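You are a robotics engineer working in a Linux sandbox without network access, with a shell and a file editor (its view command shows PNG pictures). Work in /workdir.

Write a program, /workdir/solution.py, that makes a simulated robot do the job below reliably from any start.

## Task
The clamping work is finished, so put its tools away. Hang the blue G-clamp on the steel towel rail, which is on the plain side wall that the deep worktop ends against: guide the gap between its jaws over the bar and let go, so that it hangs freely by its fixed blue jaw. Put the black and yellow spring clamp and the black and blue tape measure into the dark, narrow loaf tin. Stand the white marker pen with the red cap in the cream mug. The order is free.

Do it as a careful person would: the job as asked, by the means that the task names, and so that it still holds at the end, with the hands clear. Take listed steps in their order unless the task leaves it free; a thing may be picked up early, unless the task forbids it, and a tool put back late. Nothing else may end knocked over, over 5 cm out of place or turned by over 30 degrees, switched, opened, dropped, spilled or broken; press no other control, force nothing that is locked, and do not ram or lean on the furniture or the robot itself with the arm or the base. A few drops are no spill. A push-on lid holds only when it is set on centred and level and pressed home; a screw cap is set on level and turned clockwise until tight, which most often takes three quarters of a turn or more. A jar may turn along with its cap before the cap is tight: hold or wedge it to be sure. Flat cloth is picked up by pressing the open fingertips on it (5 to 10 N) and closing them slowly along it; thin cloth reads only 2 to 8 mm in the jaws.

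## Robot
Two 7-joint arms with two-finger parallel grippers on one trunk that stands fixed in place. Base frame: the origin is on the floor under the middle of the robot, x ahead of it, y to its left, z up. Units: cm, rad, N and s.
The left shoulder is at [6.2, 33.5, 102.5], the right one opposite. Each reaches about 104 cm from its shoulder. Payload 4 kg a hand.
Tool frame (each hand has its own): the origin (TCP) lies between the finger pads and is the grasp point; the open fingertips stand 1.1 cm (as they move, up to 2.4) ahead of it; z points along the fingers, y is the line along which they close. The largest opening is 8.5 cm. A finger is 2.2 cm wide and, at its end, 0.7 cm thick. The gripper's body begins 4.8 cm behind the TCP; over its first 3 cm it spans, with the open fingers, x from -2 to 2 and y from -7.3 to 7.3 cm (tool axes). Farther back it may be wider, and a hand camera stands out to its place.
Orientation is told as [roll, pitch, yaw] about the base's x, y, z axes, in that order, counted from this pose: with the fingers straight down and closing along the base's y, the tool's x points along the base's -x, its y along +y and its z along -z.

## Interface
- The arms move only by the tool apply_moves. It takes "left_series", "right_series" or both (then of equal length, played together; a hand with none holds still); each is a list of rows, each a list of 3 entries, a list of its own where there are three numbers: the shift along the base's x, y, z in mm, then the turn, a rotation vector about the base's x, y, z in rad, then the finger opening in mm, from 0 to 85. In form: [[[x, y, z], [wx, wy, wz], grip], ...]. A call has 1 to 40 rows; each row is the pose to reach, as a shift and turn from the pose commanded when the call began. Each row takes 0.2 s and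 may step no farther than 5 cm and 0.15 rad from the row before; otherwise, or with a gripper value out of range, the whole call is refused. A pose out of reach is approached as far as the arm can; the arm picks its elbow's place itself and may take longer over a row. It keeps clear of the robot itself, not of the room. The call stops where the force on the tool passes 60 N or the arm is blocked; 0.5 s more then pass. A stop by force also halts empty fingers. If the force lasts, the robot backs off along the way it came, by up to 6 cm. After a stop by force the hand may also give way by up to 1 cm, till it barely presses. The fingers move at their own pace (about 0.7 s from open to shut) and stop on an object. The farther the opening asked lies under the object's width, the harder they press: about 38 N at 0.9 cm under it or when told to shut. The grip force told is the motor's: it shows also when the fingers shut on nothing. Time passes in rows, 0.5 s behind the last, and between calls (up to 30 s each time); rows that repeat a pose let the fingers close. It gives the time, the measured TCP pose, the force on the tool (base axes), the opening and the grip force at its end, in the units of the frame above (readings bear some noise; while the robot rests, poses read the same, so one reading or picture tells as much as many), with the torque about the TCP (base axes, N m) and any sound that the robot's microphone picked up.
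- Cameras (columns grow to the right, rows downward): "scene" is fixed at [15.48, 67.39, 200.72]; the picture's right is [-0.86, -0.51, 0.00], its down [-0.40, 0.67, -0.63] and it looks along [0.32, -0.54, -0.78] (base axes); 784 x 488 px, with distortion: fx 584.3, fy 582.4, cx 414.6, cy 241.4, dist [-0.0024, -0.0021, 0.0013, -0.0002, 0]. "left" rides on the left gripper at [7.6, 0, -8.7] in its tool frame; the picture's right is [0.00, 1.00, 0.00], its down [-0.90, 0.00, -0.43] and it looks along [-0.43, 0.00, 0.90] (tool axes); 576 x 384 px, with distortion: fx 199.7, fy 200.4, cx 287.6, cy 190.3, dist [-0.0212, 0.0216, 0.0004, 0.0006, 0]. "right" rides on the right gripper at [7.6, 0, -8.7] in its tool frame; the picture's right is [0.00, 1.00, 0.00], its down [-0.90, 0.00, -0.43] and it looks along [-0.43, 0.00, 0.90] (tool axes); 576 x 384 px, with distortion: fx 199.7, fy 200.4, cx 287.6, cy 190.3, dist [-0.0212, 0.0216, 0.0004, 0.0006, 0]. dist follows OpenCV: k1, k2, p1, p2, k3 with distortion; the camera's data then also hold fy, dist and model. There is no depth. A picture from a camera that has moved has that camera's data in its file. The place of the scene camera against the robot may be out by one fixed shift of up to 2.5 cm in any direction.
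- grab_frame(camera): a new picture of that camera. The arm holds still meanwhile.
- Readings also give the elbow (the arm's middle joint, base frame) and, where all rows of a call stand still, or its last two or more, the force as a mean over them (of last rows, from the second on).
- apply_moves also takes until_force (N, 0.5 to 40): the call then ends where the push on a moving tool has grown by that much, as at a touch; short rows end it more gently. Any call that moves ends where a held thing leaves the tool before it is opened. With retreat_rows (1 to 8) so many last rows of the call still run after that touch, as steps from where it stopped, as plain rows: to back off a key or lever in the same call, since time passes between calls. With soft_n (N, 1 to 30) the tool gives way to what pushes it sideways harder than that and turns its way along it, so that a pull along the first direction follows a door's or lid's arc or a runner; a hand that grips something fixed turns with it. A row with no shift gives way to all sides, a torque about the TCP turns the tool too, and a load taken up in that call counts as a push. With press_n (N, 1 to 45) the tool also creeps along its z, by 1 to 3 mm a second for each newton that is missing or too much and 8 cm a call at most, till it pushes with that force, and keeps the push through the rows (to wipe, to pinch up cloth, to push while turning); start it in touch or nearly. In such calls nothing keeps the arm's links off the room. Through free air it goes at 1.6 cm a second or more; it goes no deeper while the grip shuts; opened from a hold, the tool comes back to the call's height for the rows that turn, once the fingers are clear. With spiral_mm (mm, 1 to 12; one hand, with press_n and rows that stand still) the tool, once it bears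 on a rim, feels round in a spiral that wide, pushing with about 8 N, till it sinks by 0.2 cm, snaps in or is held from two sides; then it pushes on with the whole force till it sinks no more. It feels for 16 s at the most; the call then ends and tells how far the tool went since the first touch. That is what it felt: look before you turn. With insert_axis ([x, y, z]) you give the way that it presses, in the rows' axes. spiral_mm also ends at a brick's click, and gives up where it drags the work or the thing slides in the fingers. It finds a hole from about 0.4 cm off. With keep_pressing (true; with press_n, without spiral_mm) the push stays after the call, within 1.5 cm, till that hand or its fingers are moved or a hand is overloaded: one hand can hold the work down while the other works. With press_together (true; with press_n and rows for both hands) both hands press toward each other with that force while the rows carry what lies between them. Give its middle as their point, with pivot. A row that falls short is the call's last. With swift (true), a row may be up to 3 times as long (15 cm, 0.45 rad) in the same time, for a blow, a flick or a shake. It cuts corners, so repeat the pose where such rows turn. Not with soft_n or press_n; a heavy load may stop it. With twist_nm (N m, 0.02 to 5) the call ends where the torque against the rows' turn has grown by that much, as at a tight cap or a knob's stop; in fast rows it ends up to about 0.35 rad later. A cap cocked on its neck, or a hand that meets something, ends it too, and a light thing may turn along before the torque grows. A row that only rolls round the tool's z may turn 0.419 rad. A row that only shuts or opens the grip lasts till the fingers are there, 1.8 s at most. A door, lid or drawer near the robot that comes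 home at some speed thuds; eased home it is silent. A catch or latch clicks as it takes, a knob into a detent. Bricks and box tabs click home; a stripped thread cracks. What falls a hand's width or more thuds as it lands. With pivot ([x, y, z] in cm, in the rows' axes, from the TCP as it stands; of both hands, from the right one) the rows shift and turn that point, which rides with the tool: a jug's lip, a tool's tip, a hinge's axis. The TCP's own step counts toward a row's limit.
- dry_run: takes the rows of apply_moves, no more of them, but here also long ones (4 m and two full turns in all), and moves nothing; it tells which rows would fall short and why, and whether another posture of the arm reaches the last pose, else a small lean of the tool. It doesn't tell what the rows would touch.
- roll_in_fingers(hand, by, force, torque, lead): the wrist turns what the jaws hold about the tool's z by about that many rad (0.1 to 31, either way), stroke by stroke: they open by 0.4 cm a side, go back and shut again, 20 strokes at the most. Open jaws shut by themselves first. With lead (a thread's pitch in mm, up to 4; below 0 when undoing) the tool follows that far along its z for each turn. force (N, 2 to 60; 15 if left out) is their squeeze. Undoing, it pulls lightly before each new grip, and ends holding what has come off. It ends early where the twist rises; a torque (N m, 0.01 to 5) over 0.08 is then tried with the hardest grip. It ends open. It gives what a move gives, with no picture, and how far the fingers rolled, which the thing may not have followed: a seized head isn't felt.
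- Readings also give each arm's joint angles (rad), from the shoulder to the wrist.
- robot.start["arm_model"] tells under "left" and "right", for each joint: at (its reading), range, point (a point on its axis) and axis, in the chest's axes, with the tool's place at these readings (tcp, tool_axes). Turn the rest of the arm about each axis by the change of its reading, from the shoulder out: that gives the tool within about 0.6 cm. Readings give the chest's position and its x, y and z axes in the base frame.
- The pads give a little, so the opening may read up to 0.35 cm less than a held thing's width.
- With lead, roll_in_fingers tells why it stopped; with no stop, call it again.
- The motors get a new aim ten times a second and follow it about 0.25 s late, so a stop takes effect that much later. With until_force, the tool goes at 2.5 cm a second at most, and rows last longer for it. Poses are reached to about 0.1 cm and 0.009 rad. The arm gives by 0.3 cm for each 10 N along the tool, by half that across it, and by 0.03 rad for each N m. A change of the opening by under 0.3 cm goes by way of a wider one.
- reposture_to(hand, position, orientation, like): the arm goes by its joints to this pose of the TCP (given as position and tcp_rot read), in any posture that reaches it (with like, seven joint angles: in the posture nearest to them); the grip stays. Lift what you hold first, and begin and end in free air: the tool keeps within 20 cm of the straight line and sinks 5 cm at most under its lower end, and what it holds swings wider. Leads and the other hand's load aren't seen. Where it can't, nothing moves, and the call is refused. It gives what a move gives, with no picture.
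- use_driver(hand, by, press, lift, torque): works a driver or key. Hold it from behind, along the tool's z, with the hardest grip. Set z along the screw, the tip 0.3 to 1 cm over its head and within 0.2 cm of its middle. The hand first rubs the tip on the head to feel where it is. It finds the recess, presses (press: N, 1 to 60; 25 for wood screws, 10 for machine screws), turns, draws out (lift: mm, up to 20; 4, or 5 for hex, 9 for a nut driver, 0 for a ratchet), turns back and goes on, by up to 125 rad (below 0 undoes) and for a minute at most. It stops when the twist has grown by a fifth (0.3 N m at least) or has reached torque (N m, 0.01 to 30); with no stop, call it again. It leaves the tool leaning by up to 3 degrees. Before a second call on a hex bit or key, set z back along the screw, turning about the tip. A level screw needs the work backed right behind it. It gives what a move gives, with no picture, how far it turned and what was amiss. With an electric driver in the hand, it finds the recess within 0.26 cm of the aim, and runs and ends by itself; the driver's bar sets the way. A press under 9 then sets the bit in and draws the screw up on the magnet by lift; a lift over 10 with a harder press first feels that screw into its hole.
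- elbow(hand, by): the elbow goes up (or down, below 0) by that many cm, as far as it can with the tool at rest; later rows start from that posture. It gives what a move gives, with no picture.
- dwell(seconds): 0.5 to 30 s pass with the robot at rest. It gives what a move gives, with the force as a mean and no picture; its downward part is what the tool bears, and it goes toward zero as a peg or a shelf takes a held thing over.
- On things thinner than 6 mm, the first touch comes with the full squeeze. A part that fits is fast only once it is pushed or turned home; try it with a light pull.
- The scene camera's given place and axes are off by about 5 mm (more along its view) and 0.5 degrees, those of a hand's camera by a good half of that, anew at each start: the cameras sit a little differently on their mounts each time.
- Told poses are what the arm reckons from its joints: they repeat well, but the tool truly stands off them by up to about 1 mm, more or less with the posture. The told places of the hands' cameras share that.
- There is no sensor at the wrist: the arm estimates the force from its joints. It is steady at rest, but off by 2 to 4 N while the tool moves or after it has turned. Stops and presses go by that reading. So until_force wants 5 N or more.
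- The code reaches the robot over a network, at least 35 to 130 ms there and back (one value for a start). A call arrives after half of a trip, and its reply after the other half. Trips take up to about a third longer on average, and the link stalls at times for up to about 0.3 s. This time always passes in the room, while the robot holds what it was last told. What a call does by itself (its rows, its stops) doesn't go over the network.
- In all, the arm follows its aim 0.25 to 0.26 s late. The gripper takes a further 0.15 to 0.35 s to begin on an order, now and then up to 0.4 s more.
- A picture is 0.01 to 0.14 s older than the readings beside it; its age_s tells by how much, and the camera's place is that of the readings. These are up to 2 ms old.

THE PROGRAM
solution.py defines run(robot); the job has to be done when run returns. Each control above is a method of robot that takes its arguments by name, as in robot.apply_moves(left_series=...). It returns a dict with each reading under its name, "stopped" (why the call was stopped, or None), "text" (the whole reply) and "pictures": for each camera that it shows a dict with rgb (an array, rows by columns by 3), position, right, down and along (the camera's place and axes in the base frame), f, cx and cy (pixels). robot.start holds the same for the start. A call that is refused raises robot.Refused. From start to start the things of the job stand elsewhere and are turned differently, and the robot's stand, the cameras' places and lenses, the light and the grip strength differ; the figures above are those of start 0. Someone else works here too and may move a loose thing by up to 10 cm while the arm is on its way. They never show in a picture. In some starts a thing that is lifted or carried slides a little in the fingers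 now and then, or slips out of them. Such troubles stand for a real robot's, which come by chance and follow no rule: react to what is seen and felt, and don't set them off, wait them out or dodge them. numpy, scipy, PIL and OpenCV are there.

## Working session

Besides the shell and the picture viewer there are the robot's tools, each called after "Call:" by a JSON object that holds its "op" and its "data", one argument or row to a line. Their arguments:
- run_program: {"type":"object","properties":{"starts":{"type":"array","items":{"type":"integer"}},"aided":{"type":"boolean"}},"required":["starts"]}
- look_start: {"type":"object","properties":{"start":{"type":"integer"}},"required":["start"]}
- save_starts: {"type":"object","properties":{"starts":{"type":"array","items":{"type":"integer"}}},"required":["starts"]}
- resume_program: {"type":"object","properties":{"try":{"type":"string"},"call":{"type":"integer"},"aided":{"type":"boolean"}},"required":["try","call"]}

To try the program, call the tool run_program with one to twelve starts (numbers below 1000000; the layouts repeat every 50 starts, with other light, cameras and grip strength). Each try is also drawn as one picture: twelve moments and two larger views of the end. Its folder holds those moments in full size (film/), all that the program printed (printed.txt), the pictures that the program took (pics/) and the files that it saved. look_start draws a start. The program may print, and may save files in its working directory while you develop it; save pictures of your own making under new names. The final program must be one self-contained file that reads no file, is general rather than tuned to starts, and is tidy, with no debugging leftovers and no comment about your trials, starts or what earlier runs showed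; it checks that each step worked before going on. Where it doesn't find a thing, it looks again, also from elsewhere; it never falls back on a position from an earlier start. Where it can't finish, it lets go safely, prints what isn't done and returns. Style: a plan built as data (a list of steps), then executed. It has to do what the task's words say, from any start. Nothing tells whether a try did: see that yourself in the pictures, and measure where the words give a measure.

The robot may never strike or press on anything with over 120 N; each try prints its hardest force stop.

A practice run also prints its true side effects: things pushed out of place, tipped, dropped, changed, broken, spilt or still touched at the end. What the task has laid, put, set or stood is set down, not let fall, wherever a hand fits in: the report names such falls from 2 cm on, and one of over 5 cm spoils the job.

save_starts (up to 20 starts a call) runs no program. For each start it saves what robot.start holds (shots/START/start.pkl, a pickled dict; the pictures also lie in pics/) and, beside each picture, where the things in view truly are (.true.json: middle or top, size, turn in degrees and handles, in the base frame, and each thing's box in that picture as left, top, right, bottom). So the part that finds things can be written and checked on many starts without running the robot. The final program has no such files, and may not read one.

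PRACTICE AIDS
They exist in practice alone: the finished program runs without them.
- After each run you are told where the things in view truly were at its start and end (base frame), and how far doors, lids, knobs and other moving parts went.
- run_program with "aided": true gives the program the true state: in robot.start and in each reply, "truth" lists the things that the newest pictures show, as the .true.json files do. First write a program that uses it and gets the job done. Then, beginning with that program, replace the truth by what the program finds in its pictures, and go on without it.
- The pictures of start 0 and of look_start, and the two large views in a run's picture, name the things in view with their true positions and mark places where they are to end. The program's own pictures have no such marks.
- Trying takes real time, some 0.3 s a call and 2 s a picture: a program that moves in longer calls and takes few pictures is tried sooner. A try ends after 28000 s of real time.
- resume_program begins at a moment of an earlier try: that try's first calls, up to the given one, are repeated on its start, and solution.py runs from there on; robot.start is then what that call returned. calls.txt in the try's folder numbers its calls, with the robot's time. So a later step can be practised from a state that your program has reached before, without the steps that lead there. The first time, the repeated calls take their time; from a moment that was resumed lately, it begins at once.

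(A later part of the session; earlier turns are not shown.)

```bash
cd /workdir; cat src/a_*.py src/b_*.py src/c_*.py
```

```text
"""Puts the clamping tools away: G-clamp on the towel rail, spring clamp and
tape measure in the loaf tin, marker pen in the mug.

Lengths are in cm, angles in rad. A pose is a 4 x 4 matrix in the base frame.
"""
from dataclasses import dataclass, field
from itertools import islice

import cv2
import numpy as np
from scipy.optimize import minimize
from scipy.sparse.csgraph import dijkstra
from scipy.spatial.distance import cdist
from scipy.spatial.transform import Rotation

HANDS = ("left", "right")
WORKTOP = 90.0
X, Y, Z = np.eye(3)
FINGERS_DOWN = np.diag([-1.0, 1.0, -1.0, 1.0])


class Setback(Exception):
    """A step did not work out; the message says what was seen or felt."""


def other(hand):
    return HANDS[1 - HANDS.index(hand)]


# ---------------------------------------------------------------- geometry

def unit(v):
    v = np.asarray(v, float)
    return v / (np.linalg.norm(v, axis=-1, keepdims=True) + 1e-12)


def wrap(angle):
    return (angle + np.pi) % (2 * np.pi) - np.pi


def ramp(value, low, high):
    return np.clip((value - low) / (high - low), 0, 1)


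def shift(*offset):
    """Translation by (x, y, z), or by each vector of an array."""
    offset = np.asarray(offset[0] if len(offset) == 1 else offset, float)
    pose = np.tile(np.eye(4), offset.shape[:-1] + (1, 1))
    pose[..., :3, 3] = offset
    return pose


def turn(axis, angle):
    """Rotation about a unit axis by an angle, or by each angle of an array."""
    cross = np.zeros((4, 4))
    cross[:3, :3] = np.cross(np.eye(3), axis)
    angle = np.asarray(angle, float)[..., None, None]
    return np.eye(4) + np.sin(angle) * cross + (1 - np.cos(angle)) * (cross @ cross)


def spin(vectors):
    """Rotation by each rotation vector of an array."""
    pose = shift(np.zeros_like(vectors))
    pose[:, :3, :3] = Rotation.from_rotvec(vectors).as_matrix()
    return pose


def about(points, vectors):
    """Rotation about each point of an array by its rotation vector."""
    return shift(points) @ spin(vectors) @ shift(-points)


def flat(x, y, yaw, z=WORKTOP):
    return shift(x, y, z) @ turn(Z, yaw)


def facing(place, direction, side=X):
    """Pose at a place whose z points along a direction and whose x is nearest to side."""
    forward = unit(direction)
    across = unit(np.cross(forward, side))
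    pose = shift(place)
    pose[..., :3, :3] = np.stack([np.cross(across, forward), across, forward], axis=-1)
    return pose


def inverse(pose):
    result = np.zeros_like(pose)
    result[..., :3, :3] = np.swapaxes(pose[..., :3, :3], -1, -2)
    result[..., :3, 3:] = -result[..., :3, :3] @ pose[..., :3, 3:]
    result[..., 3, 3] = 1
    return result


def carry(pose, points):
    """Points given in a pose's frame, as seen from outside it."""
    return points @ np.swapaxes(pose[..., :3, :3], -1, -2) + pose[..., None, :3, 3]


def yaw_of(pose):
    return np.arctan2(pose[1, 0], pose[0, 0])


def twist(start, end):
    """Shift and rotation vector that lead from one pose to another."""
    rotation = end[..., :3, :3] @ np.swapaxes(start[..., :3, :3], -1, -2)
    vector = Rotation.from_matrix(rotation.reshape(-1, 3, 3)).as_rotvec()
    return end[..., :3, 3] - start[..., :3, 3], vector.reshape(rotation.shape[:-1])


def apart(a, b):
    """Distance and angle between two poses."""
    offset, vector = twist(a, b)
    return np.linalg.norm(offset, axis=-1), np.linalg.norm(vector, axis=-1)


def between(start, end, step, angle_step):
    """Evenly spaced poses after start, up to and including end."""
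    offset, vector = twist(start, end)
    count = int(max(1, np.ceil(np.linalg.norm(offset) / step), np.ceil(np.linalg.norm(vector) / angle_step)))
    share = np.arange(1, count + 1)[:, None] / count
    return shift(share * offset) @ about(start[:3, 3], share * vector) @ start


def combinations(*choices):
    """One array per list of choices, together covering every combination."""
    return [grid.ravel() for grid in np.meshgrid(*choices, indexing="ij")]


def beads(points, radius, spacing):
    """Balls (x, y, z, radius) strung along a polyline."""
    points = np.asarray(points, float)
    run = np.r_[0, np.cumsum(np.linalg.norm(np.diff(points, axis=0), axis=1))]
    places = np.linspace(0, run[-1], int(np.ceil(run[-1] / spacing)) + 1)
    columns = [np.interp(places, run, column) for column in points.T]
    return np.stack(columns + [np.full(len(places), radius)], axis=1)


@dataclass
class Box:
    """A solid box, or a cylinder along its x if it is round."""
    pose: np.ndarray
    half: tuple
    round: bool = False

    def distance(self, points):
        x, y, z = np.moveaxis(abs((points - self.pose[:3, 3]) @ self.pose[:3, :3]), -1, 0)
        if self.round:
            y, z = np.sqrt(y * y + z * z), -99.0
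        x, y, z = x - self.half[0], y - self.half[1], z - self.half[2]
        outside = np.sqrt(np.maximum(x, 0) ** 2 + np.maximum(y, 0) ** 2 + np.maximum(z, 0) ** 2)
        return outside + np.minimum(np.maximum(np.maximum(x, y), z), 0)

    def at(self, pose):
        return Box(pose @ self.pose, self.half, self.round)


@dataclass
class Cluster:
    """A solid made of balls (x, y, z, radius)."""
    balls: np.ndarray

    def distance(self, points):
        return (cdist(points.reshape(-1, 3), self.balls[:, :3]) - self.balls[:, 3]).min(axis=1).reshape(points.shape[:-1])


def carry_balls(pose, balls):
    return np.c_[carry(pose, balls[:, :3]), balls[:, 3]]


def gap(centres, radii, solids, care=6.0):
    """Least distance of each set of balls from the solids, as far as it is under care."""
    sets = centres.reshape((-1,) + centres.shape[-2:])
    middles = sets.mean(axis=1)
    spans = (np.linalg.norm(sets - middles[:, None], axis=-1) + radii).max(axis=1)
    least = np.full(len(sets), care)
    for solid in solids:
        near = solid.distance(middles) - spans < least
        if near.any():
            least[near] = np.minimum(least[near], (solid.distance(sets[near]) - radii).min(axis=-1))
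    return least.reshape(centres.shape[:-2])


def clearance(poses, balls, solids, care=6.0):
    """Least distance from the solids of balls that ride on each pose."""
    return gap(carry(poses, balls[:, :3]), balls[:, 3], solids, care)


def hidden(eyes, points, balls):
    """For each eye and each of its points, whether a ball lies in the line of sight."""
    lines = points - eyes[:, None]
    lengths, rays = np.linalg.norm(lines, axis=-1), unit(lines)
    blocked = np.zeros(lengths.shape, bool)
    for *centre, radius in balls:
        offsets = (centre - eyes)[:, None]
        along, distance = (rays * offsets).sum(axis=-1), np.linalg.norm(offsets, axis=-1)
        blocked |= (distance > radius + 2) & (along > 0) & (along < lengths) & (distance ** 2 - along ** 2 < radius ** 2)
    return blocked


# ------------------------------------------------------- the robot's shape

CAMERA_IN_TOOL = np.array([[0, -0.903, -0.43, 7.6], [1, 0, 0, 0], [0, -0.43, 0.903, -8.7], [0, 0, 0, 1]])
HAND_BODY = np.array([
    [0, 1.2, -6.6, 1.9], [0, -1.2, -6.6, 1.9], [0, 1.9, -8.6, 2.3], [0, -1.9, -8.6, 2.3],
    [0, 0, -12.3, 4.3], [0, 0, -16, 4.0], [0, 0, -20, 4.0], [0, 0, -24.5, 4.4],
    [8.1, 0, -10, 2.5], [-4.3, 0, -10.3, 2.8],
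    [6, -3.3, -15.3, 2.4], [6, 0, -15.3, 2.4], [6, 3.3, -15.3, 2.4]])
TRUNK = [Box(shift(4.5, 0, 71), (13, 47, 3)), Box(shift(-4, 0, 112), (3, 3, 40)), Box(shift(-3, 0, 155), (7, 13, 9))]
WIDE_OPEN = 8.5


def fingertip(opening):
    """How far the fingertips stand ahead of the TCP; the linkage swings them forward as it shuts."""
    return np.sqrt(5.75 ** 2 - (opening / 2 - 0.57) ** 2) - 3.3


def finger_joints(opening):
    """Places (y, z) of one finger's tip, knuckle and crank."""
    tip, inner = fingertip(opening), opening / 2
    swing = np.arctan2(tip + 3.3, inner - 0.57) - 0.99
    return np.array([[inner, tip], [inner + 2.5, tip - 5.1], [3.06 + 3.17 * np.cos(swing), 3.17 * np.sin(swing) - 8.35]])


def finger_balls(opening, spacing=1.3):
    """Balls along the edges of both fingers and their linkages."""
    tip, knuckle, crank = finger_joints(opening)
    outlines = [(1.1, 0.0, [tip - [0, 3.7], tip]),
                (1.1, 0.0, [tip + [0.7, 0], tip + [0.7, -0.3]]),
                (0.6, 0.55, [tip + [0.8, -1.2], tip + [0.8, -4.0]]),
                (1.1, 0.65, [tip + [1.3, -4.5], knuckle]),
                (1.3, 0.7, [knuckle, crank])]
    return np.vstack([beads([[sx * half, sy * y, z] for y, z in line], radius, spacing)
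                      for half, radius, line in outlines for sx in (-1, 1) for sy in (-1, 1)])


def hand_balls(opening):
    """A few generous balls around the whole hand."""
    tip, knuckle, crank = finger_joints(opening)
    line = [tip + [0.4, -0.8], tip + [0.8, -3.8], knuckle - [0.5, 0], crank]
    return np.vstack([beads([[0, side * y, z] for y, z in line], 1.4, 1.9) for side in (-1, 1)] + [HAND_BODY])


def hand_outline(opening):
    """Balls that fill what the hand can hide from a camera."""
    return np.vstack([finger_balls(opening, 0.6) * [0.55, 1, 1, 0.55] + [0, 0, 0, 0.55], HAND_BODY])


class Arm:
    """Kinematics of one arm; every method works on whole arrays of postures or poses."""

    SWIVELS = np.radians(np.arange(-90, 91, 15))
    LINKS = [(1, 3, 0.2, 6.0), (1, 3, 0.4, 5.5), (1, 3, 0.6, 5.5), (1, 3, 0.8, 6.0), (1, 3, 1.0, 7.0),
             (3, 5, 0.25, 6.0), (3, 5, 0.5, 5.0), (3, 5, 0.75, 5.0), (3, 5, 1.0, 6.0)]
    RADII = np.array([link[3] for link in LINKS])

    def __init__(self, model, chest):
        self.points = np.array(model["point"] + [model["tcp"]], float)
        self.axes = unit(model["axis"])
        self.low, self.high = np.array(model["range"]).T
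        tool = np.array(model["tool_axes"]).T
        for i, angle in enumerate(model["at"]):
            back = turn(self.axes[i], -angle)[:3, :3]
            self.points[i + 1:] = (self.points[i + 1:] - self.points[i]) @ back.T + self.points[i]
            self.axes[i + 1:] = self.axes[i + 1:] @ back.T
            tool = back @ tool
        self.points += chest
        self.tool = Rotation.from_matrix(tool).as_matrix()
        self.shoulder = np.r_[self.points[0, :2], self.points[1, 2]]
        self.upper, self.fore, self.hand = np.diff(self.points[[1, 3, 5, 7], 2])
        self.sense = np.sign(self.axes.sum(axis=1))

    def chain(self, q):
        """Joint places, joint axes and tool pose."""
        rotation = np.broadcast_to(np.eye(3), q.shape[:-1] + (3, 3))
        places, axes = [np.broadcast_to(self.points[0], q.shape[:-1] + (3,))], []
        for i in range(7):
            axes.append(rotation @ self.axes[i])
            rotation = rotation @ turn(self.axes[i], q[..., i])[..., :3, :3]
            places.append(places[-1] + rotation @ (self.points[i + 1] - self.points[i]))
        pose = shift(places[-1])
        pose[..., :3, :3] = rotation @ self.tool
        return np.stack(places, axis=-2), np.stack(axes, axis=-2), pose

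    def links(self, places):
        """Centres of the balls that cover the arm from shoulder to wrist."""
        return np.stack([(1 - share) * places[..., a, :] + share * places[..., b, :]
                         for a, b, share, _ in self.LINKS], axis=-2)

    def balls(self, q):
        """Balls that fill the arm from its mount to its wrist."""
        places = self.chain(q)[0]
        return beads([places[1] - 28 * Z, places[1], places[3], places[5]], 5.6, 5.0)

    def wrists(self, poses):
        return poses[..., :3, 3] - self.hand * poses[..., :3, 2]

    def slack(self, wrists):
        """How far each wrist is from being too far from, or too near to, the shoulder."""
        span = np.linalg.norm(wrists - self.shoulder, axis=-1)
        return np.minimum(self.upper + self.fore - span, span - 25.0)

    def eased(self, poses):
        """The poses, leant outward just enough to be within easy reach."""
        axes = unit(np.cross(poses[:, :3, 3] - self.shoulder, Z))
        poses = poses.copy()
        for _ in range(5):
            lean = spin(0.06 * axes * (self.slack(self.wrists(poses)) < 2.5)[:, None])
            poses[:, :3, :3] = lean[:, :3, :3] @ poses[:, :3, :3]
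        return poses

    def margin(self, q):
        """Least angle left to a joint's end."""
        return np.minimum(q - self.low, self.high - q).min(axis=-1)

    def postures(self, poses):
        """Approximate postures for each pose: every elbow swivel, shoulder flip and wrist flip."""
        poses = poses[:, None]
        line = self.wrists(poses) - self.shoulder
        span = np.linalg.norm(line, axis=-1, keepdims=True)
        line = line / span
        rise = np.arccos(np.clip((self.upper ** 2 + span ** 2 - self.fore ** 2) / (2 * self.upper * span), -1, 1))
        bend = np.arccos(np.clip((span ** 2 - self.upper ** 2 - self.fore ** 2) / (2 * self.upper * self.fore), -1, 1))
        side = unit(np.cross(line, Z))
        out = np.cos(self.SWIVELS)[:, None] * np.cross(side, line) + np.sin(self.SWIVELS)[:, None] * side
        upper, hinge = np.cos(rise) * line + np.sin(rise) * out, np.cross(out, line)
        shoulder = np.stack([np.cross(hinge, upper), hinge, upper], axis=-1)
        forearm = shoulder @ turn(Y, bend[..., 0])[..., :3, :3]
        wrist = np.swapaxes(forearm, -1, -2) @ poses[..., :3, :3] @ self.tool.T
        bend = np.broadcast_to(bend, upper.shape[:-1] + (1,))
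        branches = [np.concatenate([self._euler(shoulder, a), bend, self._euler(wrist, b)], axis=-1)
                    for a in (1, -1) for b in (1, -1)]
        return wrap(np.concatenate(branches, axis=1) * self.sense)

    @staticmethod
    def _euler(m, sign):
        return np.stack([np.arctan2(sign * m[..., 1, 2], sign * m[..., 0, 2]),
                         sign * np.arccos(np.clip(m[..., 2, 2], -1, 1)),
                         np.arctan2(sign * m[..., 2, 1], -sign * m[..., 2, 0])], axis=-1)

    def follow(self, q, poses, rounds=4):
        """The postures nearest to q that reach the poses, and whether they do."""
        for _ in range(rounds):
            places, axes, pose = self.chain(q)
            offset, vector = twist(pose, poses)
            jacobian = np.concatenate([np.cross(axes, places[..., 7:, :] - places[..., :7, :]) / 30, axes], axis=-1)
            error = np.concatenate([offset / 30, vector], axis=-1)[..., None]
            normal = np.swapaxes(jacobian, -1, -2) @ jacobian + 1e-3 * np.eye(6)
            q = q + np.clip((jacobian @ np.linalg.solve(normal, error))[..., 0], -0.4, 0.4)
        distance, angle = apart(self.chain(q)[2], poses)
        return q, (distance < 0.25) & (angle < 0.02)


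# ------------------------------------------------------ the things' shapes

@dataclass
class Part:
    """A convex piece of a thing, with the names of the telling colours that it shows."""
    colour: str
    corners: np.ndarray
    box: Box


def rod(colour, start, end, width, height=None):
    """A straight piece: round if no height is given, else a bar with blunt edges."""
    start, end = np.array(start, float), np.array(end, float)
    along = unit(end - start)
    across = unit(np.cross(Z, along)) if abs(along[2]) < 0.99 else Y
    pose = shift((start + end) / 2)
    pose[:3, :3] = np.stack([along, across, np.cross(along, across)], axis=1)
    half = np.array([np.linalg.norm(end - start), width, height or width]) / 2
    angles = np.linspace(0, 2 * np.pi, 16 if width > 4 else 8, endpoint=False) + np.pi / 8
    ring = np.stack([np.cos(angles), np.sin(angles)], axis=1)
    ring = ring / np.abs(ring).max(axis=1, keepdims=True) if height or width <= 4 else ring
    corners = np.vstack([np.c_[np.full(len(ring), side), ring] for side in (-1, 1)]) * half
    return Part(colour, carry(pose, corners), Box(pose, half, round=height is None))


def rods(colour, line, width, height):
    """Bars along a polyline in the plane z = 0, lapping a little so that bends stay closed."""
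    line = np.c_[line, np.zeros(len(line))]
    return [rod(colour, a - 0.2 * unit(b - a), b + 0.2 * unit(b - a), width, height) for a, b in zip(line, line[1:])]


def block(colour, corners):
    corners = np.array(corners, float)
    low, high = corners.min(axis=0), corners.max(axis=0)
    return Part(colour, corners, Box(shift((low + high) / 2), (high - low) / 2))


@dataclass
class Site:
    """Where a thing can be pinched; bite is how far the fingertips should reach past the point."""
    point: tuple
    closing: tuple
    width: float
    bite: float
    cost: float = 0.0


@dataclass
class Shape:
    """A thing's parts, the colour to seek it by, the attitudes it can rest in and its pinch sites."""
    parts: list
    key: str
    rests: list
    sites: list = field(default_factory=list)
    walls: list = field(default_factory=list)
    weight: float = 1.0
    balance: tuple = (0, 0, 0)
    symmetric: bool = False

    def __post_init__(self):
        self.corners = np.vstack([part.corners for part in self.parts])
        self.spans = np.cumsum([0] + [len(part.corners) for part in self.parts])
        self.middles = np.array([part.box.pose[:3, 3] for part in self.parts])
        self.colours = sorted({colour for part in self.parts for colour in part.colour.split()})
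        self.paints = [[float(colour in part.colour.split()) for colour in self.colours] for part in self.parts]
        self.centre = (self.corners.min(axis=0) + self.corners.max(axis=0)) / 2
        self.radius = np.linalg.norm(self.corners - self.centre, axis=1).max()
        points = np.vstack([self.corners, self.middles] + [(part.corners + middle) / 2 for part, middle in zip(self.parts, self.middles)])
        spread = np.unique(np.round(points / 2.2), axis=0, return_index=True)[1]
        self.balls = np.c_[points[spread], np.full(len(spread), 0.8)]

    def solids(self, pose):
        return [box.at(pose) for box in self.walls or [part.box for part in self.parts]]


def displacement(shape, start, end):
    """How far the farthest-moved corner of a thing goes between two poses."""
    ends = [end, end @ turn(Z, np.pi)] if shape.symmetric else [end]
    return min(np.linalg.norm(carry(each, shape.corners) - carry(start, shape.corners), axis=1).max() for each in ends)


def g_clamp_shape():
    """x runs from the screw's handle to the fixed jaw, y from the jaws to the spine."""
    line = [(-3.6, -1.2), (-3.6, 1.1), (-2.85, 3.0), (-0.95, 3.75), (6.2, 3.75), (8.1, 3.0), (8.85, 1.1), (8.85, -2.0)]
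    parts = rods("blue", line, 2.2, 1.5) + [
        rod("blue", (7.6, -2.3, 0), (8.7, -2.3, 0), 2.2), rod("blue", (-4.8, -2.3, 0), (-2.5, -2.3, 0), 2.4),
        rod("steel", (-9.7, -2.3, 0), (-4.8, -2.3, 0), 1.2), rod("steel", (-2.5, -2.3, 0), (1.9, -2.3, 0), 1.2),
        rod("steel", (1.9, -2.3, 0), (2.8, -2.3, 0), 2.2), rod("steel", (-9.1, -5.0, 0), (-9.1, 1.0, 0), 0.6)]
    across_all = [Site((x, 0.98, 0), Y, 7.7, 1.8) for x in (-0.7, -0.2, 0.4)]
    on_spine = [Site((x, 3.75, 0), Y, 2.2, 1.5, 1.5) for x in (1.1, 2.4, 3.6, 4.6)]
    sites = across_all + on_spine + [Site((-3.6, 0.1, 0), X, 2.3, 1.5, 1.5)]
    return Shape(parts, "blue", [shift(0, 0, 1.05) @ turn(X, roll) for roll in (-0.1, np.pi + 0.1)], sites, weight=7.0, balance=(1.0, 0.5, 0))


def spring_clamp_shape():
    """x runs from the handles to the jaws."""
    parts = [rod("yellow", (5.5, 0, 0), (7.55, 0, 0), 1.45, 2.0), rod("", (0.6, 0, -1.1), (0.6, 0, 1.1), 1.4)]
    for side in (-1, 1):
        parts += rods("dark", np.array([(-3.4, 3.0), (0, 2.2), (4.2, 2.0), (6.0, 1.2)]) * [1, side], 1.45, 1.9)
        parts += [rod("yellow", (-7.7, 3.9 * side, 0), (-3.1, 3.6 * side, 0), 1.15, 2.1),
                  rod("dark", (-6.3, 3.35 * side, 0), (-3.4, 2.7 * side, 0), 0.7, 1.7)]
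    sites = [Site((x, side * y, 0), unit((0.23 * side, 1, 0)), 1.5, 1.1, cost)
             for side in (-1, 1) for x, y, cost in ((-2.1, 2.7, 0.0), (-5.2, 3.5, 0.4))]
    return Shape(parts, "yellow", [shift(0, 0, 1.25)], sites + [Site((1, 0, 0), Y, 5.95, 1.1, 0.3)])


def tape_shape():
    """It stands on its flat side; y is the axis of its spool."""
    arc = np.linspace(0, np.pi, 9)
    outline = list(zip(3.3 * np.cos(arc) - 0.1, 3.2 * np.sin(arc) + 0.1)) + [(-3.4, -3.2), (3.3, -3.2)]
    parts = [block("dark", [(x, y, z) for x, z in outline for y in (-1.5, 1.5)]),
             rod("blue", (-0.2, -1.7, 0.1), (-0.2, -1.5, 0.1), 5.2), rod("blue", (-0.2, 1.5, 0.1), (-0.2, 1.7, 0.1), 5.2),
             rod("blue", (1.3, 0, 3.2), (2.6, 0, 2.4), 1.5, 0.6),
             rod("", (-2.1, -1.8, 0.1), (1.7, -1.8, 0.1), 0.1, 2.3), rod("", (-1.2, 1.9, 0.4), (0.8, 1.9, 0.4), 0.1, 4.4)]
    lying = [shift(0, 0, 1.7) @ turn(X, side * np.pi / 2) for side in (-1, 1)]
    sites = [Site((0, 0, 0.8), Y, 3.5, 1.7), Site((0, 0, -0.8), X, 6.6, 1.2, 0.8), Site((0, 0, 0), Z, 6.5, 1.2, 0.8)]
    return Shape(parts, "blue", [shift(0, 0, 3.3)] + lying, sites, weight=2.0)


def marker_shape():
    """x runs from the foot to the cap."""
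    parts = [rod("red", (1.9, 0, 0), (6.6, 0, 0), 1.7), rod("red red-dot", (-6.75, 0, 0), (-6.1, 0, 0), 1.4)]
    parts += [rod("white", (x, 0, 0), (x + 2.6, 0, 0), 1.6) for x in (-6.1, -3.5, -0.9)]
    sites = [Site((x, 0, 0), Y, 1.8, 1.0, cost) for x, cost in ((4.6, 0.0), (3.6, 0.1), (-4.6, 0.2))]
    return Shape(parts, "red", [shift(0, 0, 0.9)], sites, weight=0.3)


def tin_shape():
    """x runs along the tin; the origin is on the worktop."""
    def outline(x, y, z):
        return [(sx * (x - a), sy * (y - b), z) for sx in (-1, 1) for sy in (-1, 1) for a, b in ((0, 1), (0.3, 0.3), (1, 0))]

    parts = [block("dark", outline(10.7, 4.8, 0) + outline(12.35, 6.4, 6.9)), block("dark hollow", outline(11.6, 5.65, 7))]
    walls = [Box(shift(0, 0, -0.8), (11, 5, 0.2))]
    for yaw, out, half in ((0, 11.6, 6.4), (1, 5.65, 12.35), (2, 11.6, 6.4), (3, 5.65, 12.35)):
        side = turn(Z, yaw * np.pi / 2)
        walls += [Box(side @ shift(out - 0.4, 0, 3.5) @ turn(Y, 0.16), (0.15, half, 3.5)),
                  Box(side @ shift(out + 0.38, 0, 6.7), (0.38, half, 0.3))]
    return Shape(parts, "dark", [np.eye(4)], walls=walls, symmetric=True)


def mug_shape():
    """x points to the handle; the origin is on the worktop."""
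    handle = [(3.8, 0, 8.0), (6.3, 0, 7.9), (7.2, 0, 6.2), (6.3, 0, 3.6), (3.8, 0, 2.4)]
    parts = [rod("cream", (0, 0, 0.2), (0, 0, 9.5), 7.8), rod("cream shaded", (0, 0, 9.4), (0, 0, 9.5), 6.8)]
    return Shape(parts + [rod("cream", a, b, 1.4, 0.9) for a, b in zip(handle, handle[1:])], "cream", [np.eye(4)])


G_CLAMP, SPRING_CLAMP, TAPE, MARKER, TIN, MUG = (
    "G-clamp", "spring clamp", "tape measure", "marker pen", "loaf tin", "mug")
SHAPES = {G_CLAMP: g_clamp_shape(), SPRING_CLAMP: spring_clamp_shape(), TAPE: tape_shape(),
          MARKER: marker_shape(), TIN: tin_shape(), MUG: mug_shape()}
```

```bash
cd /workdir; cat src/d_*.py src/e_*.py src/f_*.py
```

```text
# ------------------------------------------------------------------- vision

COLOUR_WEIGHTS = {"blue": 1.0, "yellow": 1.0, "red": 1.0, "red-dot": 1.0, "cream": 1.0,
                  "dark": 0.6, "hollow": 0.6, "shaded": 0.5, "steel": 0.4, "white": 0.3}


class Picture:
    """A camera picture as hue and lightness, with the distance at which the robot blocks each pixel."""

    def __init__(self, data, robot_balls):
        self.eye = np.array(data["position"], float)
        self.axes = np.array([data["right"], data["down"], data["along"]], float).T
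        self.focal = np.array([data["f"], data.get("fy", data["f"])])
        self.centre = np.array([data["cx"], data["cy"]])
        self.lens = data.get("dist", np.zeros(5))
        logs = np.log(cv2.GaussianBlur(np.asarray(data["rgb"], np.float32), (0, 0), 0.7) + 6)
        self.light = logs.mean(axis=2)
        hue = logs[..., :2] - logs[..., 1:]
        hue -= np.median(hue[self.light > np.median(self.light)], axis=0)
        self.cover = self._cover(robot_balls)
        self.layers = np.dstack([hue, self.light, self.cover])

    def _cover(self, balls):
        rows, columns = self.light.shape
        rays = self.rays(np.dstack(np.meshgrid(np.arange(1.5, columns, 4), np.arange(1.5, rows, 4))))
        cover = np.full(rays.shape[:2], 999, np.float32)
        for centre, radius in zip(balls[:, :3] - self.eye, balls[:, 3]):
            distance = np.linalg.norm(centre)
            if distance > radius + 2:
                hit = rays @ centre > np.sqrt(distance ** 2 - radius ** 2)
                cover[hit] = np.minimum(cover[hit], distance - radius)
        return cv2.resize(cover, (columns, rows), interpolation=cv2.INTER_NEAREST)

    def rays(self, pixels):
        plane = (pixels - self.centre) / self.focal
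        return unit(plane @ self.axes[:, :2].T + self.axes[:, 2])

    def pixels(self, points):
        local = ((points - self.eye) @ self.axes).astype(np.float32)
        depth = np.maximum(local[..., 2], 1e-3)
        x, y = np.clip(local[..., 0] / depth, -3, 3), np.clip(local[..., 1] / depth, -3, 3)
        k1, k2, p1, p2, k3 = map(float, self.lens)
        r = np.minimum(x * x + y * y, 3.5)
        scale = 1 + r * (k1 + r * (k2 + r * k3))
        u = (x * scale + 2 * p1 * x * y + p2 * (r + 2 * x * x)) * float(self.focal[0]) + float(self.centre[0])
        v = (y * scale + 2 * p2 * x * y + p1 * (r + 2 * y * y)) * float(self.focal[1]) + float(self.centre[1])
        return np.where(local[..., 2] > 1, u, np.float32(-9)), v

    def sample(self, layers, points):
        """The layers' values where a grid of points appears; zero outside the picture."""
        return cv2.remap(layers, *self.pixels(points), cv2.INTER_LINEAR)


def colour_maps(reddish, yellowish, light, glint, sparkle):
    """How surely each pixel shows each colour, from 0 to 1.

    light is relative to the wider surroundings and glint to the nearest ones; sparkle is fine contrast.
    """
    blue = ramp(-yellowish - 0.5 * reddish, 0.10, 0.30)
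    yellow = ramp(yellowish - np.maximum(reddish - 0.2, 0), 0.20, 0.50)
    red = ramp(reddish - 0.7 * np.maximum(yellowish, 0), 0.15, 0.50)
    cream = ramp(yellowish, 0.03, 0.11) * ramp(reddish - 0.4 * yellowish, 0.14, 0.06)
    plain = 1 - np.maximum(np.maximum(blue, yellow), red)
    dark = plain * ramp(light, -0.35, -0.85)
    return {"blue": blue, "yellow": yellow, "red": red, "red-dot": red, "cream": cream,
            "shaded": cream * ramp(light, -0.15, -0.5), "dark": dark, "hollow": dark,
            "white": plain * ramp(glint, 0.0, 0.08), "steel": plain * ramp(sparkle, 0.015, 0.06)}


@dataclass
class Sighting:
    """match: how well the visible share of the thing has its colours; outline: how well its edges fit."""
    pose: np.ndarray = None
    match: float = 0.0
    visible: float = 0.0
    outline: float = 0.0

    @property
    def merit(self):
        return self.match * self.visible + min(self.match, 0.15) * (1 - self.visible)

    @property
    def rank(self):
        return self.merit + self.outline


class Patch:
    """The part of a picture that falls on a square plane, made ready to compare with one shape."""

    def __init__(self, picture, shape, plane, half, scale, others):
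        self.shape, self.plane, self.scale, self.middle = shape, plane, scale, int(half * scale)
        self.to_plane = inverse(plane)
        self.eye = carry(self.to_plane, picture.eye[None])[0]
        self.offsets = np.arange(-self.middle, self.middle + 1) / scale
        points = plane[:3, 3] + self.offsets[None, :, None] * plane[:3, 0] + self.offsets[:, None, None] * plane[:3, 1]
        reddish, yellowish, light, cover = np.moveaxis(picture.sample(picture.layers, points), -1, 0)
        free = cover > np.linalg.norm(points - picture.eye, axis=-1) + 3
        light = np.where(free, light - np.percentile(light[free], 75), 0) if free.any() else 0 * light
        maps = colour_maps(reddish, yellowish, light, light - self._blur(light, 1.2),
                           self._blur(abs(light - self._blur(light, 0.4)), 0.25))
        shown = np.dstack([maps[colour] for colour in shape.colours]).astype(np.float32)
        telling = np.array([COLOUR_WEIGHTS[colour] == 1 for colour in shape.colours])
        self.known = free[..., None] | (telling & (shown > 0.5))
        for neighbour, pose in others:
            outline = cv2.dilate(self.draw(pose, neighbour).max(axis=2), np.ones((3, 3))) > 0
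            nearer = np.linalg.norm(pose[:3, 3] - picture.eye) < np.linalg.norm(plane[:3, 3] - picture.eye) + 4
            if nearer and not (neighbour.walls and neighbour.parts[0].box.at(pose).distance(plane[:3, 3]) < 0):
                self.known[outline] &= telling & (shown[outline] > 0.5)
            self.known[outline] &= [colour.replace("hollow", "dark") not in neighbour.colours for colour in shape.colours]
        self.shown = np.where(self.known, shown, 0).astype(np.float32)
        self.weights = np.array([COLOUR_WEIGHTS[colour] for colour in shape.colours], np.float32)
        by_light = [colour in ("dark", "hollow") for colour in shape.colours]
        relief = (np.where(by_light, -3 * light[..., None], self.shown) * self.known).astype(np.float32)
        relief -= self._blur(relief, 0.6) / np.maximum(self._blur(self.known.astype(np.float32), 0.6), 1e-3)
        self.gain = (self.known * self.weights * (self.shown - 0.5 + relief)).astype(np.float32)

    def _blur(self, layers, width):
        return cv2.GaussianBlur(layers, (0, 0), width * self.scale).reshape(layers.shape)

    def draw(self, pose, shape=None):
        """One layer for each of the shape's colours, set where the camera would see it."""
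        shape, local = shape or self.shape, self.to_plane @ pose
        rays = carry(local, shape.corners) - self.eye
        reach = abs(self.eye[2]) / np.maximum(-np.sign(self.eye[2]) * rays[:, 2], 0.5)
        spots = (((self.eye[:2] + rays[:, :2] * reach[:, None]) * self.scale + self.middle) * 16).astype(np.int32)
        canvas = np.zeros((len(self.offsets), len(self.offsets), len(shape.colours)), np.float32)
        for i in np.argsort(-np.linalg.norm(carry(local, shape.middles) - self.eye, axis=1)):
            hull = cv2.convexHull(spots[shape.spans[i]:shape.spans[i + 1]])
            cv2.fillConvexPoly(canvas, hull, shape.paints[i], shift=4)
        return canvas

    def fit(self, pose):
        """Area by which the picture bears a pose out."""
        return float(np.vdot(self.draw(pose), self.gain)) / self.scale ** 2

    def _ring(self, canvas):
        layer = canvas[..., self.shape.colours.index(self.shape.key)]
        inner, outer = (cv2.dilate(layer, cv2.getStructuringElement(cv2.MORPH_ELLIPSE, (size, size)))
                        for size in (2 * int(width * self.scale) + 1 for width in (0.8, 2.8)))
        return outer - inner

    def judge(self, pose):
        """The sighting of the thing at a pose."""
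        canvas, key = self.draw(pose), self.shape.colours.index(self.shape.key)
        visible = (canvas * self.known).sum(axis=(0, 1))
        matched = (canvas * self.shown).sum(axis=(0, 1)) / (visible + 0.1 * self.scale ** 2)
        ring = self._ring(canvas) * self.known[..., key]
        spill = (ring * self.shown[..., key]).sum() / (ring.sum() + 1)
        match = min(matched[key], np.average(matched, weights=self.weights * (visible > 0) + 1e-6)) - spill
        areas = canvas.sum(axis=(0, 1)) + 1
        return Sighting(pose, match, np.average(visible / areas, weights=self.weights),
                        np.vdot(canvas, self.gain) / (areas @ self.weights))

    def sweep(self, pose):
        """A rough match for the pose shifted to each pixel of the plane."""
        canvas, key = self.draw(pose), self.shape.colours.index(self.shape.key)
        ring = self._ring(canvas)
        areas = canvas.sum(axis=(0, 1))
        weights = self.weights * (areas > 3 * self.scale ** 2)
        stencil = canvas / (areas + 1) * weights / (weights.sum() + 0.01)
        stencil[..., key] -= ring / (ring.sum() + 1)
        rows, columns = np.nonzero(stencil.any(axis=2))
        top, left = rows.min(initial=self.middle), columns.min(initial=self.middle)
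        stencil = stencil[top:rows.max(initial=self.middle) + 1, left:columns.max(initial=self.middle) + 1]
        shown = np.where(self.known, self.shown, np.float32(0.25))
        return sum(cv2.filter2D(shown[..., i], -1, stencil[..., i], anchor=(int(self.middle - left), int(self.middle - top)))
                   for i in range(len(self.weights)))


def polish(score, pose, frame, freedoms, step=0.7, lever=6.0):
    """Climbs to the best pose nearby; freedoms index the frame's three shifts and three turns."""
    def moved(amounts):
        motion = np.zeros(6)
        motion[freedoms] = amounts
        change = shift(motion[:3])
        change[:3, :3] = cv2.Rodrigues(motion[3:] / lever)[0]
        return frame @ change @ inverse(frame) @ pose

    best = np.zeros(len(freedoms))
    for size in (step, -step / 2):
        simplex = best + size * np.eye(len(best) + 1, len(best), -1)
        best = minimize(lambda amounts: -score(moved(amounts)), best, method="Nelder-Mead",
                        options={"initial_simplex": simplex, "xatol": 0.06, "fatol": np.inf}).x
    return moved(best)


def close_patch(picture, shape, poses, others):
    """A patch that faces the camera and takes in the thing at a pose, or at each of several."""
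    places = carry(poses, shape.centre[None]).reshape(-1, 3)
    middle = places.mean(axis=0)
    half = shape.radius + 4 + np.linalg.norm(places - middle, axis=1).max()
    return Patch(picture, shape, facing(middle, middle - picture.eye, picture.axes[:, 0]), half, min(5.0, 100 / half), others)


def settle(shape, picture, pose, others):
    """Fits a thing that rests on a level surface near a given pose."""
    patch = close_patch(picture, shape, pose, others)
    return patch.judge(polish(patch.fit, pose, shift(pose[:3, 3]), [0, 1, 5]))


def guesses(shape, picture, place, reach, others, level):
    """Rough matches (score, pose) for a thing that rests within reach of a place."""
    plane = shift(place[0], place[1], level + carry(shape.rests[0], shape.centre[None])[0, 2])
    patch = Patch(picture, shape, plane, reach + shape.radius + 3, min(2.5, 22 / shape.radius), others)
    if patch.shown[..., shape.colours.index(shape.key)].max() < 0.5:
        return
    yaws = np.radians(np.arange(0, 180 if shape.symmetric else 360, 12))
    poses = np.array([flat(place[0], place[1], yaw, level) @ rest for rest in shape.rests for yaw in yaws])
    scores = np.array([patch.sweep(pose) for pose in poses])
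    xs, ys = np.meshgrid(patch.offsets, patch.offsets)
    scores[:, np.maximum(abs(xs), abs(ys)) > reach] = -9
    for _ in range(5):
        index, row, column = np.unravel_index(scores.argmax(), scores.shape)
        x, y = xs[row, column], ys[row, column]
        yield scores[index, row, column], shift(x, y, 0) @ poses[index]
        alike = apart(poses, poses[index])[1] < 0.7
        scores[alike[:, None, None] & (np.hypot(xs - x, ys - y) < shape.radius / 2)] = -9


def seek(shape, picture, places, reach, others, level=WORKTOP):
    """The best match for a thing that rests near one of the places, if anything there has its colour."""
    rough = sorted((guess for place in places for guess in guesses(shape, picture, place, reach, others, level)),
                   key=lambda guess: -guess[0])
    sightings = [settle(shape, picture, pose, others) for score, pose in rough[:8] if score > rough[0][0] - 0.25]
    return max(sightings, key=lambda sighting: sighting.rank, default=Sighting())


# ------------------------------------------------------------ the towel rail
# Its frame lies in the middle of the bar: x along it, y away from the wall, z up.

RAIL = "towel rail"
RAIL_HALF, RAIL_DEPTH, RAIL_RADIUS = 20.0, 8.5, 0.75
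RAIL_HEIGHTS = np.arange(98, 127, 2.0)
RAIL_LINE = np.array([(x, 0, 0) for x in np.linspace(-19, 19, 13)]
                     + [(x, -y, 0) for x in (-RAIL_HALF, RAIL_HALF) for y in (1.5, 3, 4.5, 6, 7.5)])
RAIL_FLANKS = np.array([(x, y, z) for x in np.linspace(-13, 13, 5) for y, z in ((3, -3), (-3, 3))]
                       + [(x, y, 0) for x in (-27, 27) for y in (0, -3, -6)])


class RailView:
    """A picture's fine edges, to find a thin bar before a plain wall."""

    def __init__(self, picture):
        self.picture = picture
        smooth = cv2.GaussianBlur(picture.light, (0, 0), 0.8)
        slopes = [cv2.Sobel(smooth, cv2.CV_32F, dx, 1 - dx) / 8 for dx in (0, 1)]
        edges = np.hypot(*[slope - cv2.GaussianBlur(slope, (0, 0), 4) for slope in slopes])
        self.free = cv2.erode((picture.cover > 900).astype(np.float32), np.ones((9, 9)))
        grain = np.percentile(edges[self.free > 0], 35)
        self.edges = np.tanh(np.maximum(edges - 1.5 * grain, 0) / 0.02).astype(np.float32)

    def blurred(self, width):
        return np.dstack([cv2.GaussianBlur(self.edges, (0, 0), width) * self.free, self.free])

    def support(self, layers, poses):
        """For each pose of the rail: edges along it less edges beside it."""
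        line, flanks = (self.picture.sample(layers, carry(poses, points)) for points in (RAIL_LINE, RAIL_FLANKS))
        beside = flanks[..., 0].sum(axis=1) / (flanks[..., 1].sum(axis=1) + 0.1)
        return (np.sqrt(line[..., 0]) - np.sqrt(beside)[:, None] * line[..., 1]).mean(axis=1)

    def candidates(self):
        """Poses of the rail that would explain one of the picture's straight edges."""
        light = self.picture.light - cv2.GaussianBlur(self.picture.light, (0, 0), 8)
        segments = cv2.createLineSegmentDetector().detect(np.clip(128 + 500 * light, 0, 255).astype(np.uint8))[0]
        segments = np.zeros((0, 2, 2)) if segments is None else segments.reshape(-1, 2, 2)
        column, row = segments.mean(axis=1).astype(int).T
        segments = segments[(self.free[row, column] > 0) & (np.linalg.norm(segments[:, 0] - segments[:, 1], axis=1) > 15)]
        index, height, slide = combinations(np.arange(len(segments)), RAIL_HEIGHTS, np.arange(-16, 17, 1.6))
        rays, eye = self.picture.rays(segments)[index], self.picture.eye
        travel = (height[:, None] - eye[2]) / rays[..., 2]
        ends = eye + rays * travel[..., None]
        length, along = np.linalg.norm(ends[:, 1] - ends[:, 0], axis=1), unit(ends[:, 1] - ends[:, 0])
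        middle = ends.mean(axis=1) + slide[:, None] * along
        along *= -np.sign((np.cross(Z, along) * middle).sum(axis=1, keepdims=True))
        fits = (travel.min(axis=1) > 15) & (length > 6) & (length / 2 + abs(slide) < RAIL_HALF + 3)
        return shift(middle[fits]) @ turn(Z, np.arctan2(along[fits, 1], along[fits, 0]))


def find_rail(views, free_points):
    """The rail's pose and its support in each view; its wall must leave the free points in the room."""
    poses = np.concatenate([view.candidates() for view in views])
    poses = poses[(np.linalg.norm(poses[:, :2, 3], axis=1) < 135)
                  & (carry(inverse(poses), free_points)[..., 1].min(axis=1) > 0)]
    if not len(poses):
        return None, [0.0]
    rough = [view.blurred(3.0) for view in views]
    scores = np.concatenate([sum(view.support(layers, batch) for view, layers in zip(views, rough))
                             for batch in np.array_split(poses, len(poses) // 20000 + 1)])
    results = []
    for _ in range(4):
        pose = poses[scores.argmax()]
        scores[np.linalg.norm(poses[:, :3, 3] - pose[:3, 3], axis=1) < 6] = -9
        results.append(fit_rail(views, pose))
    return max(results, key=lambda result: sum(result[1]))


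def fit_rail(views, pose):
    for width in (4.0, 2.2):
        layers = [view.blurred(width) for view in views]

        def supports(pose):
            return [float(view.support(each, pose[None])[0]) for view, each in zip(views, layers)]

        def score(pose):
            return sum(supports(pose)) - abs(pose[2, 3] - np.clip(pose[2, 3], RAIL_HEIGHTS[0], RAIL_HEIGHTS[-1]))

        pose = polish(score, pose, pose, [0, 1, 2, 5], step=width / 3, lever=RAIL_HALF)
    return pose, supports(pose)


# ------------------------------------------------------ working the robot

@dataclass
class Load:
    """A thing in a hand, and its pose in the tool's frame."""
    name: str
    pose: np.ndarray


class Dropped(Setback):
    def __init__(self, name, pose):
        super().__init__(f"the {name} left the fingers")
        self.name, self.pose = name, pose


class Rig:
    """The robot's controls and readings, in poses and centimetres."""

    def __init__(self, robot):
        self.robot, self.readings = robot, dict(robot.start)
        chest = np.array(robot.start["chest position"], float)
        self.arms = {hand: Arm(robot.start["arm_model"][hand], chest) for hand in HANDS}
        self.grips = {hand: WIDE_OPEN for hand in HANDS}
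        self.loads, self.refusals = {}, []
        self.scene_shift = np.zeros(3)

    def tool(self, hand):
        pose = shift(self.readings[f"{hand}_position"])
        pose[:3, :3] = Rotation.from_euler("xyz", self.readings[f"{hand}_tcp_rot"]).as_matrix()
        return pose @ FINGERS_DOWN

    def joints(self, hand):
        return np.array(self.readings[f"{hand}_joint angles"], float)

    def opening(self, hand):
        return float(np.clip(self.readings[f"{hand}_gripper_width"], 0, WIDE_OPEN))

    def force(self, hand):
        return np.array(self.readings[f"{hand}_ft_force"], float)

    def held(self, hand):
        return self.tool(hand) @ self.loads[hand].pose

    def burden(self, hand):
        """Balls around a hand and what it holds, in the tool's frame."""
        load = self.loads.get(hand)
        held = [carry_balls(load.pose, SHAPES[load.name].balls)] if load else []
        return np.vstack([hand_balls(self.opening(hand))] + held)

    def cluster(self, hand):
        """The room that an arm takes up, with its hand and load."""
        return Cluster(np.vstack([self.arms[hand].balls(self.joints(hand)), carry_balls(self.tool(hand), self.burden(hand))]))

    def look(self, camera, masking_loads=False):
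        """A new picture, in which the robot, and if wished what it holds, is marked as blocking the view."""
        data = dict(self.robot.grab_frame(camera=camera)["pictures"][camera])
        if camera == "scene":
            data["position"] = data["position"] + self.scene_shift
        balls = [self.arms[hand].balls(self.joints(hand)) for hand in HANDS]
        balls += [carry_balls(self.tool(hand), hand_outline(self.opening(hand))) for hand in HANDS]
        if masking_loads:
            balls += [carry_balls(self.held(hand), SHAPES[load.name].balls + [0, 0, 0, 0.7]) for hand, load in self.loads.items()]
        return Picture(data, np.vstack(balls))

    def _call(self, control, **arguments):
        """Uses a control and tells whether it was stopped; notices a load that is gone."""
        try:
            reply = getattr(self.robot, control)(**arguments)
        except self.robot.Refused as refusal:
            if "like" in arguments:
                self.refusals.append((self.joints(arguments["hand"]), np.array(arguments["like"])))
            raise Setback(f"the robot refused a move ({refusal})") from refusal
        self.readings.update(reply)
        for hand, load in list(self.loads.items()):
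            if self.opening(hand) < 0.6:
                pose = self.held(hand)
                del self.loads[hand]
                raise Dropped(load.name, pose)
        return bool(reply["stopped"])

    def dwell(self, seconds):
        self._call("dwell", seconds=seconds)

    def set_grip(self, hand, opening):
        if opening != self.grips[hand]:
            self.grips[hand] = opening
            self._call("apply_moves", **{f"{hand}_series": [[[0, 0, 0], [0, 0, 0], 10 * opening]] * 2})

    def slide(self, hand, poses, step=2.0, touch=None):
        """Moves in straight lines through the poses and tells whether a touch of so many newtons ended it."""
        start = self.tool(hand)
        way = np.concatenate([between(a, b, step, 0.08) for a, b in zip([start, *poses], poses)])
        offsets, vectors = twist(start, way)
        rows = [[(10 * offset).tolist(), vector.tolist(), 10 * self.grips[hand]] for offset, vector in zip(offsets, vectors)]
        stopped = self._call("apply_moves", **{f"{hand}_series": rows}, **({"until_force": touch} if touch else {}))
        if not (stopped and touch):
            self._expect(hand, poses[-1])
        return stopped

    def swing(self, hand, postures, end):
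        """Goes by the joints through the postures, in pieces short enough to keep to the checked way."""
        arm, way = self.arms[hand], []
        for a, b in zip(postures, postures[1:]):
            distance = apart(*arm.chain(np.array([a, b]))[2])[0]
            way += list(np.linspace(a, b, 2 + int(max(abs(b - a).max() / 1.0, distance / 30)))[1:])
        for q, pose in zip(way, list(arm.chain(np.array(way))[2][:-1]) + [end]):
            m = pose @ FINGERS_DOWN
            angles = [np.arctan2(m[2, 1], m[2, 2]), np.arctan2(-m[2, 0], np.hypot(m[0, 0], m[1, 0])), yaw_of(m)]
            self._call("reposture_to", hand=hand, position=pose[:3, 3].tolist(),
                       orientation=[float(angle) for angle in angles], like=q.tolist())
            self._expect(hand, pose)

    def _expect(self, hand, pose):
        distance, angle = apart(self.tool(hand), pose)
        if distance > 1.2 or angle > 0.1:
            raise Setback(f"the {hand} hand ended {distance:.1f} cm and {angle:.2f} rad off its aim")
```

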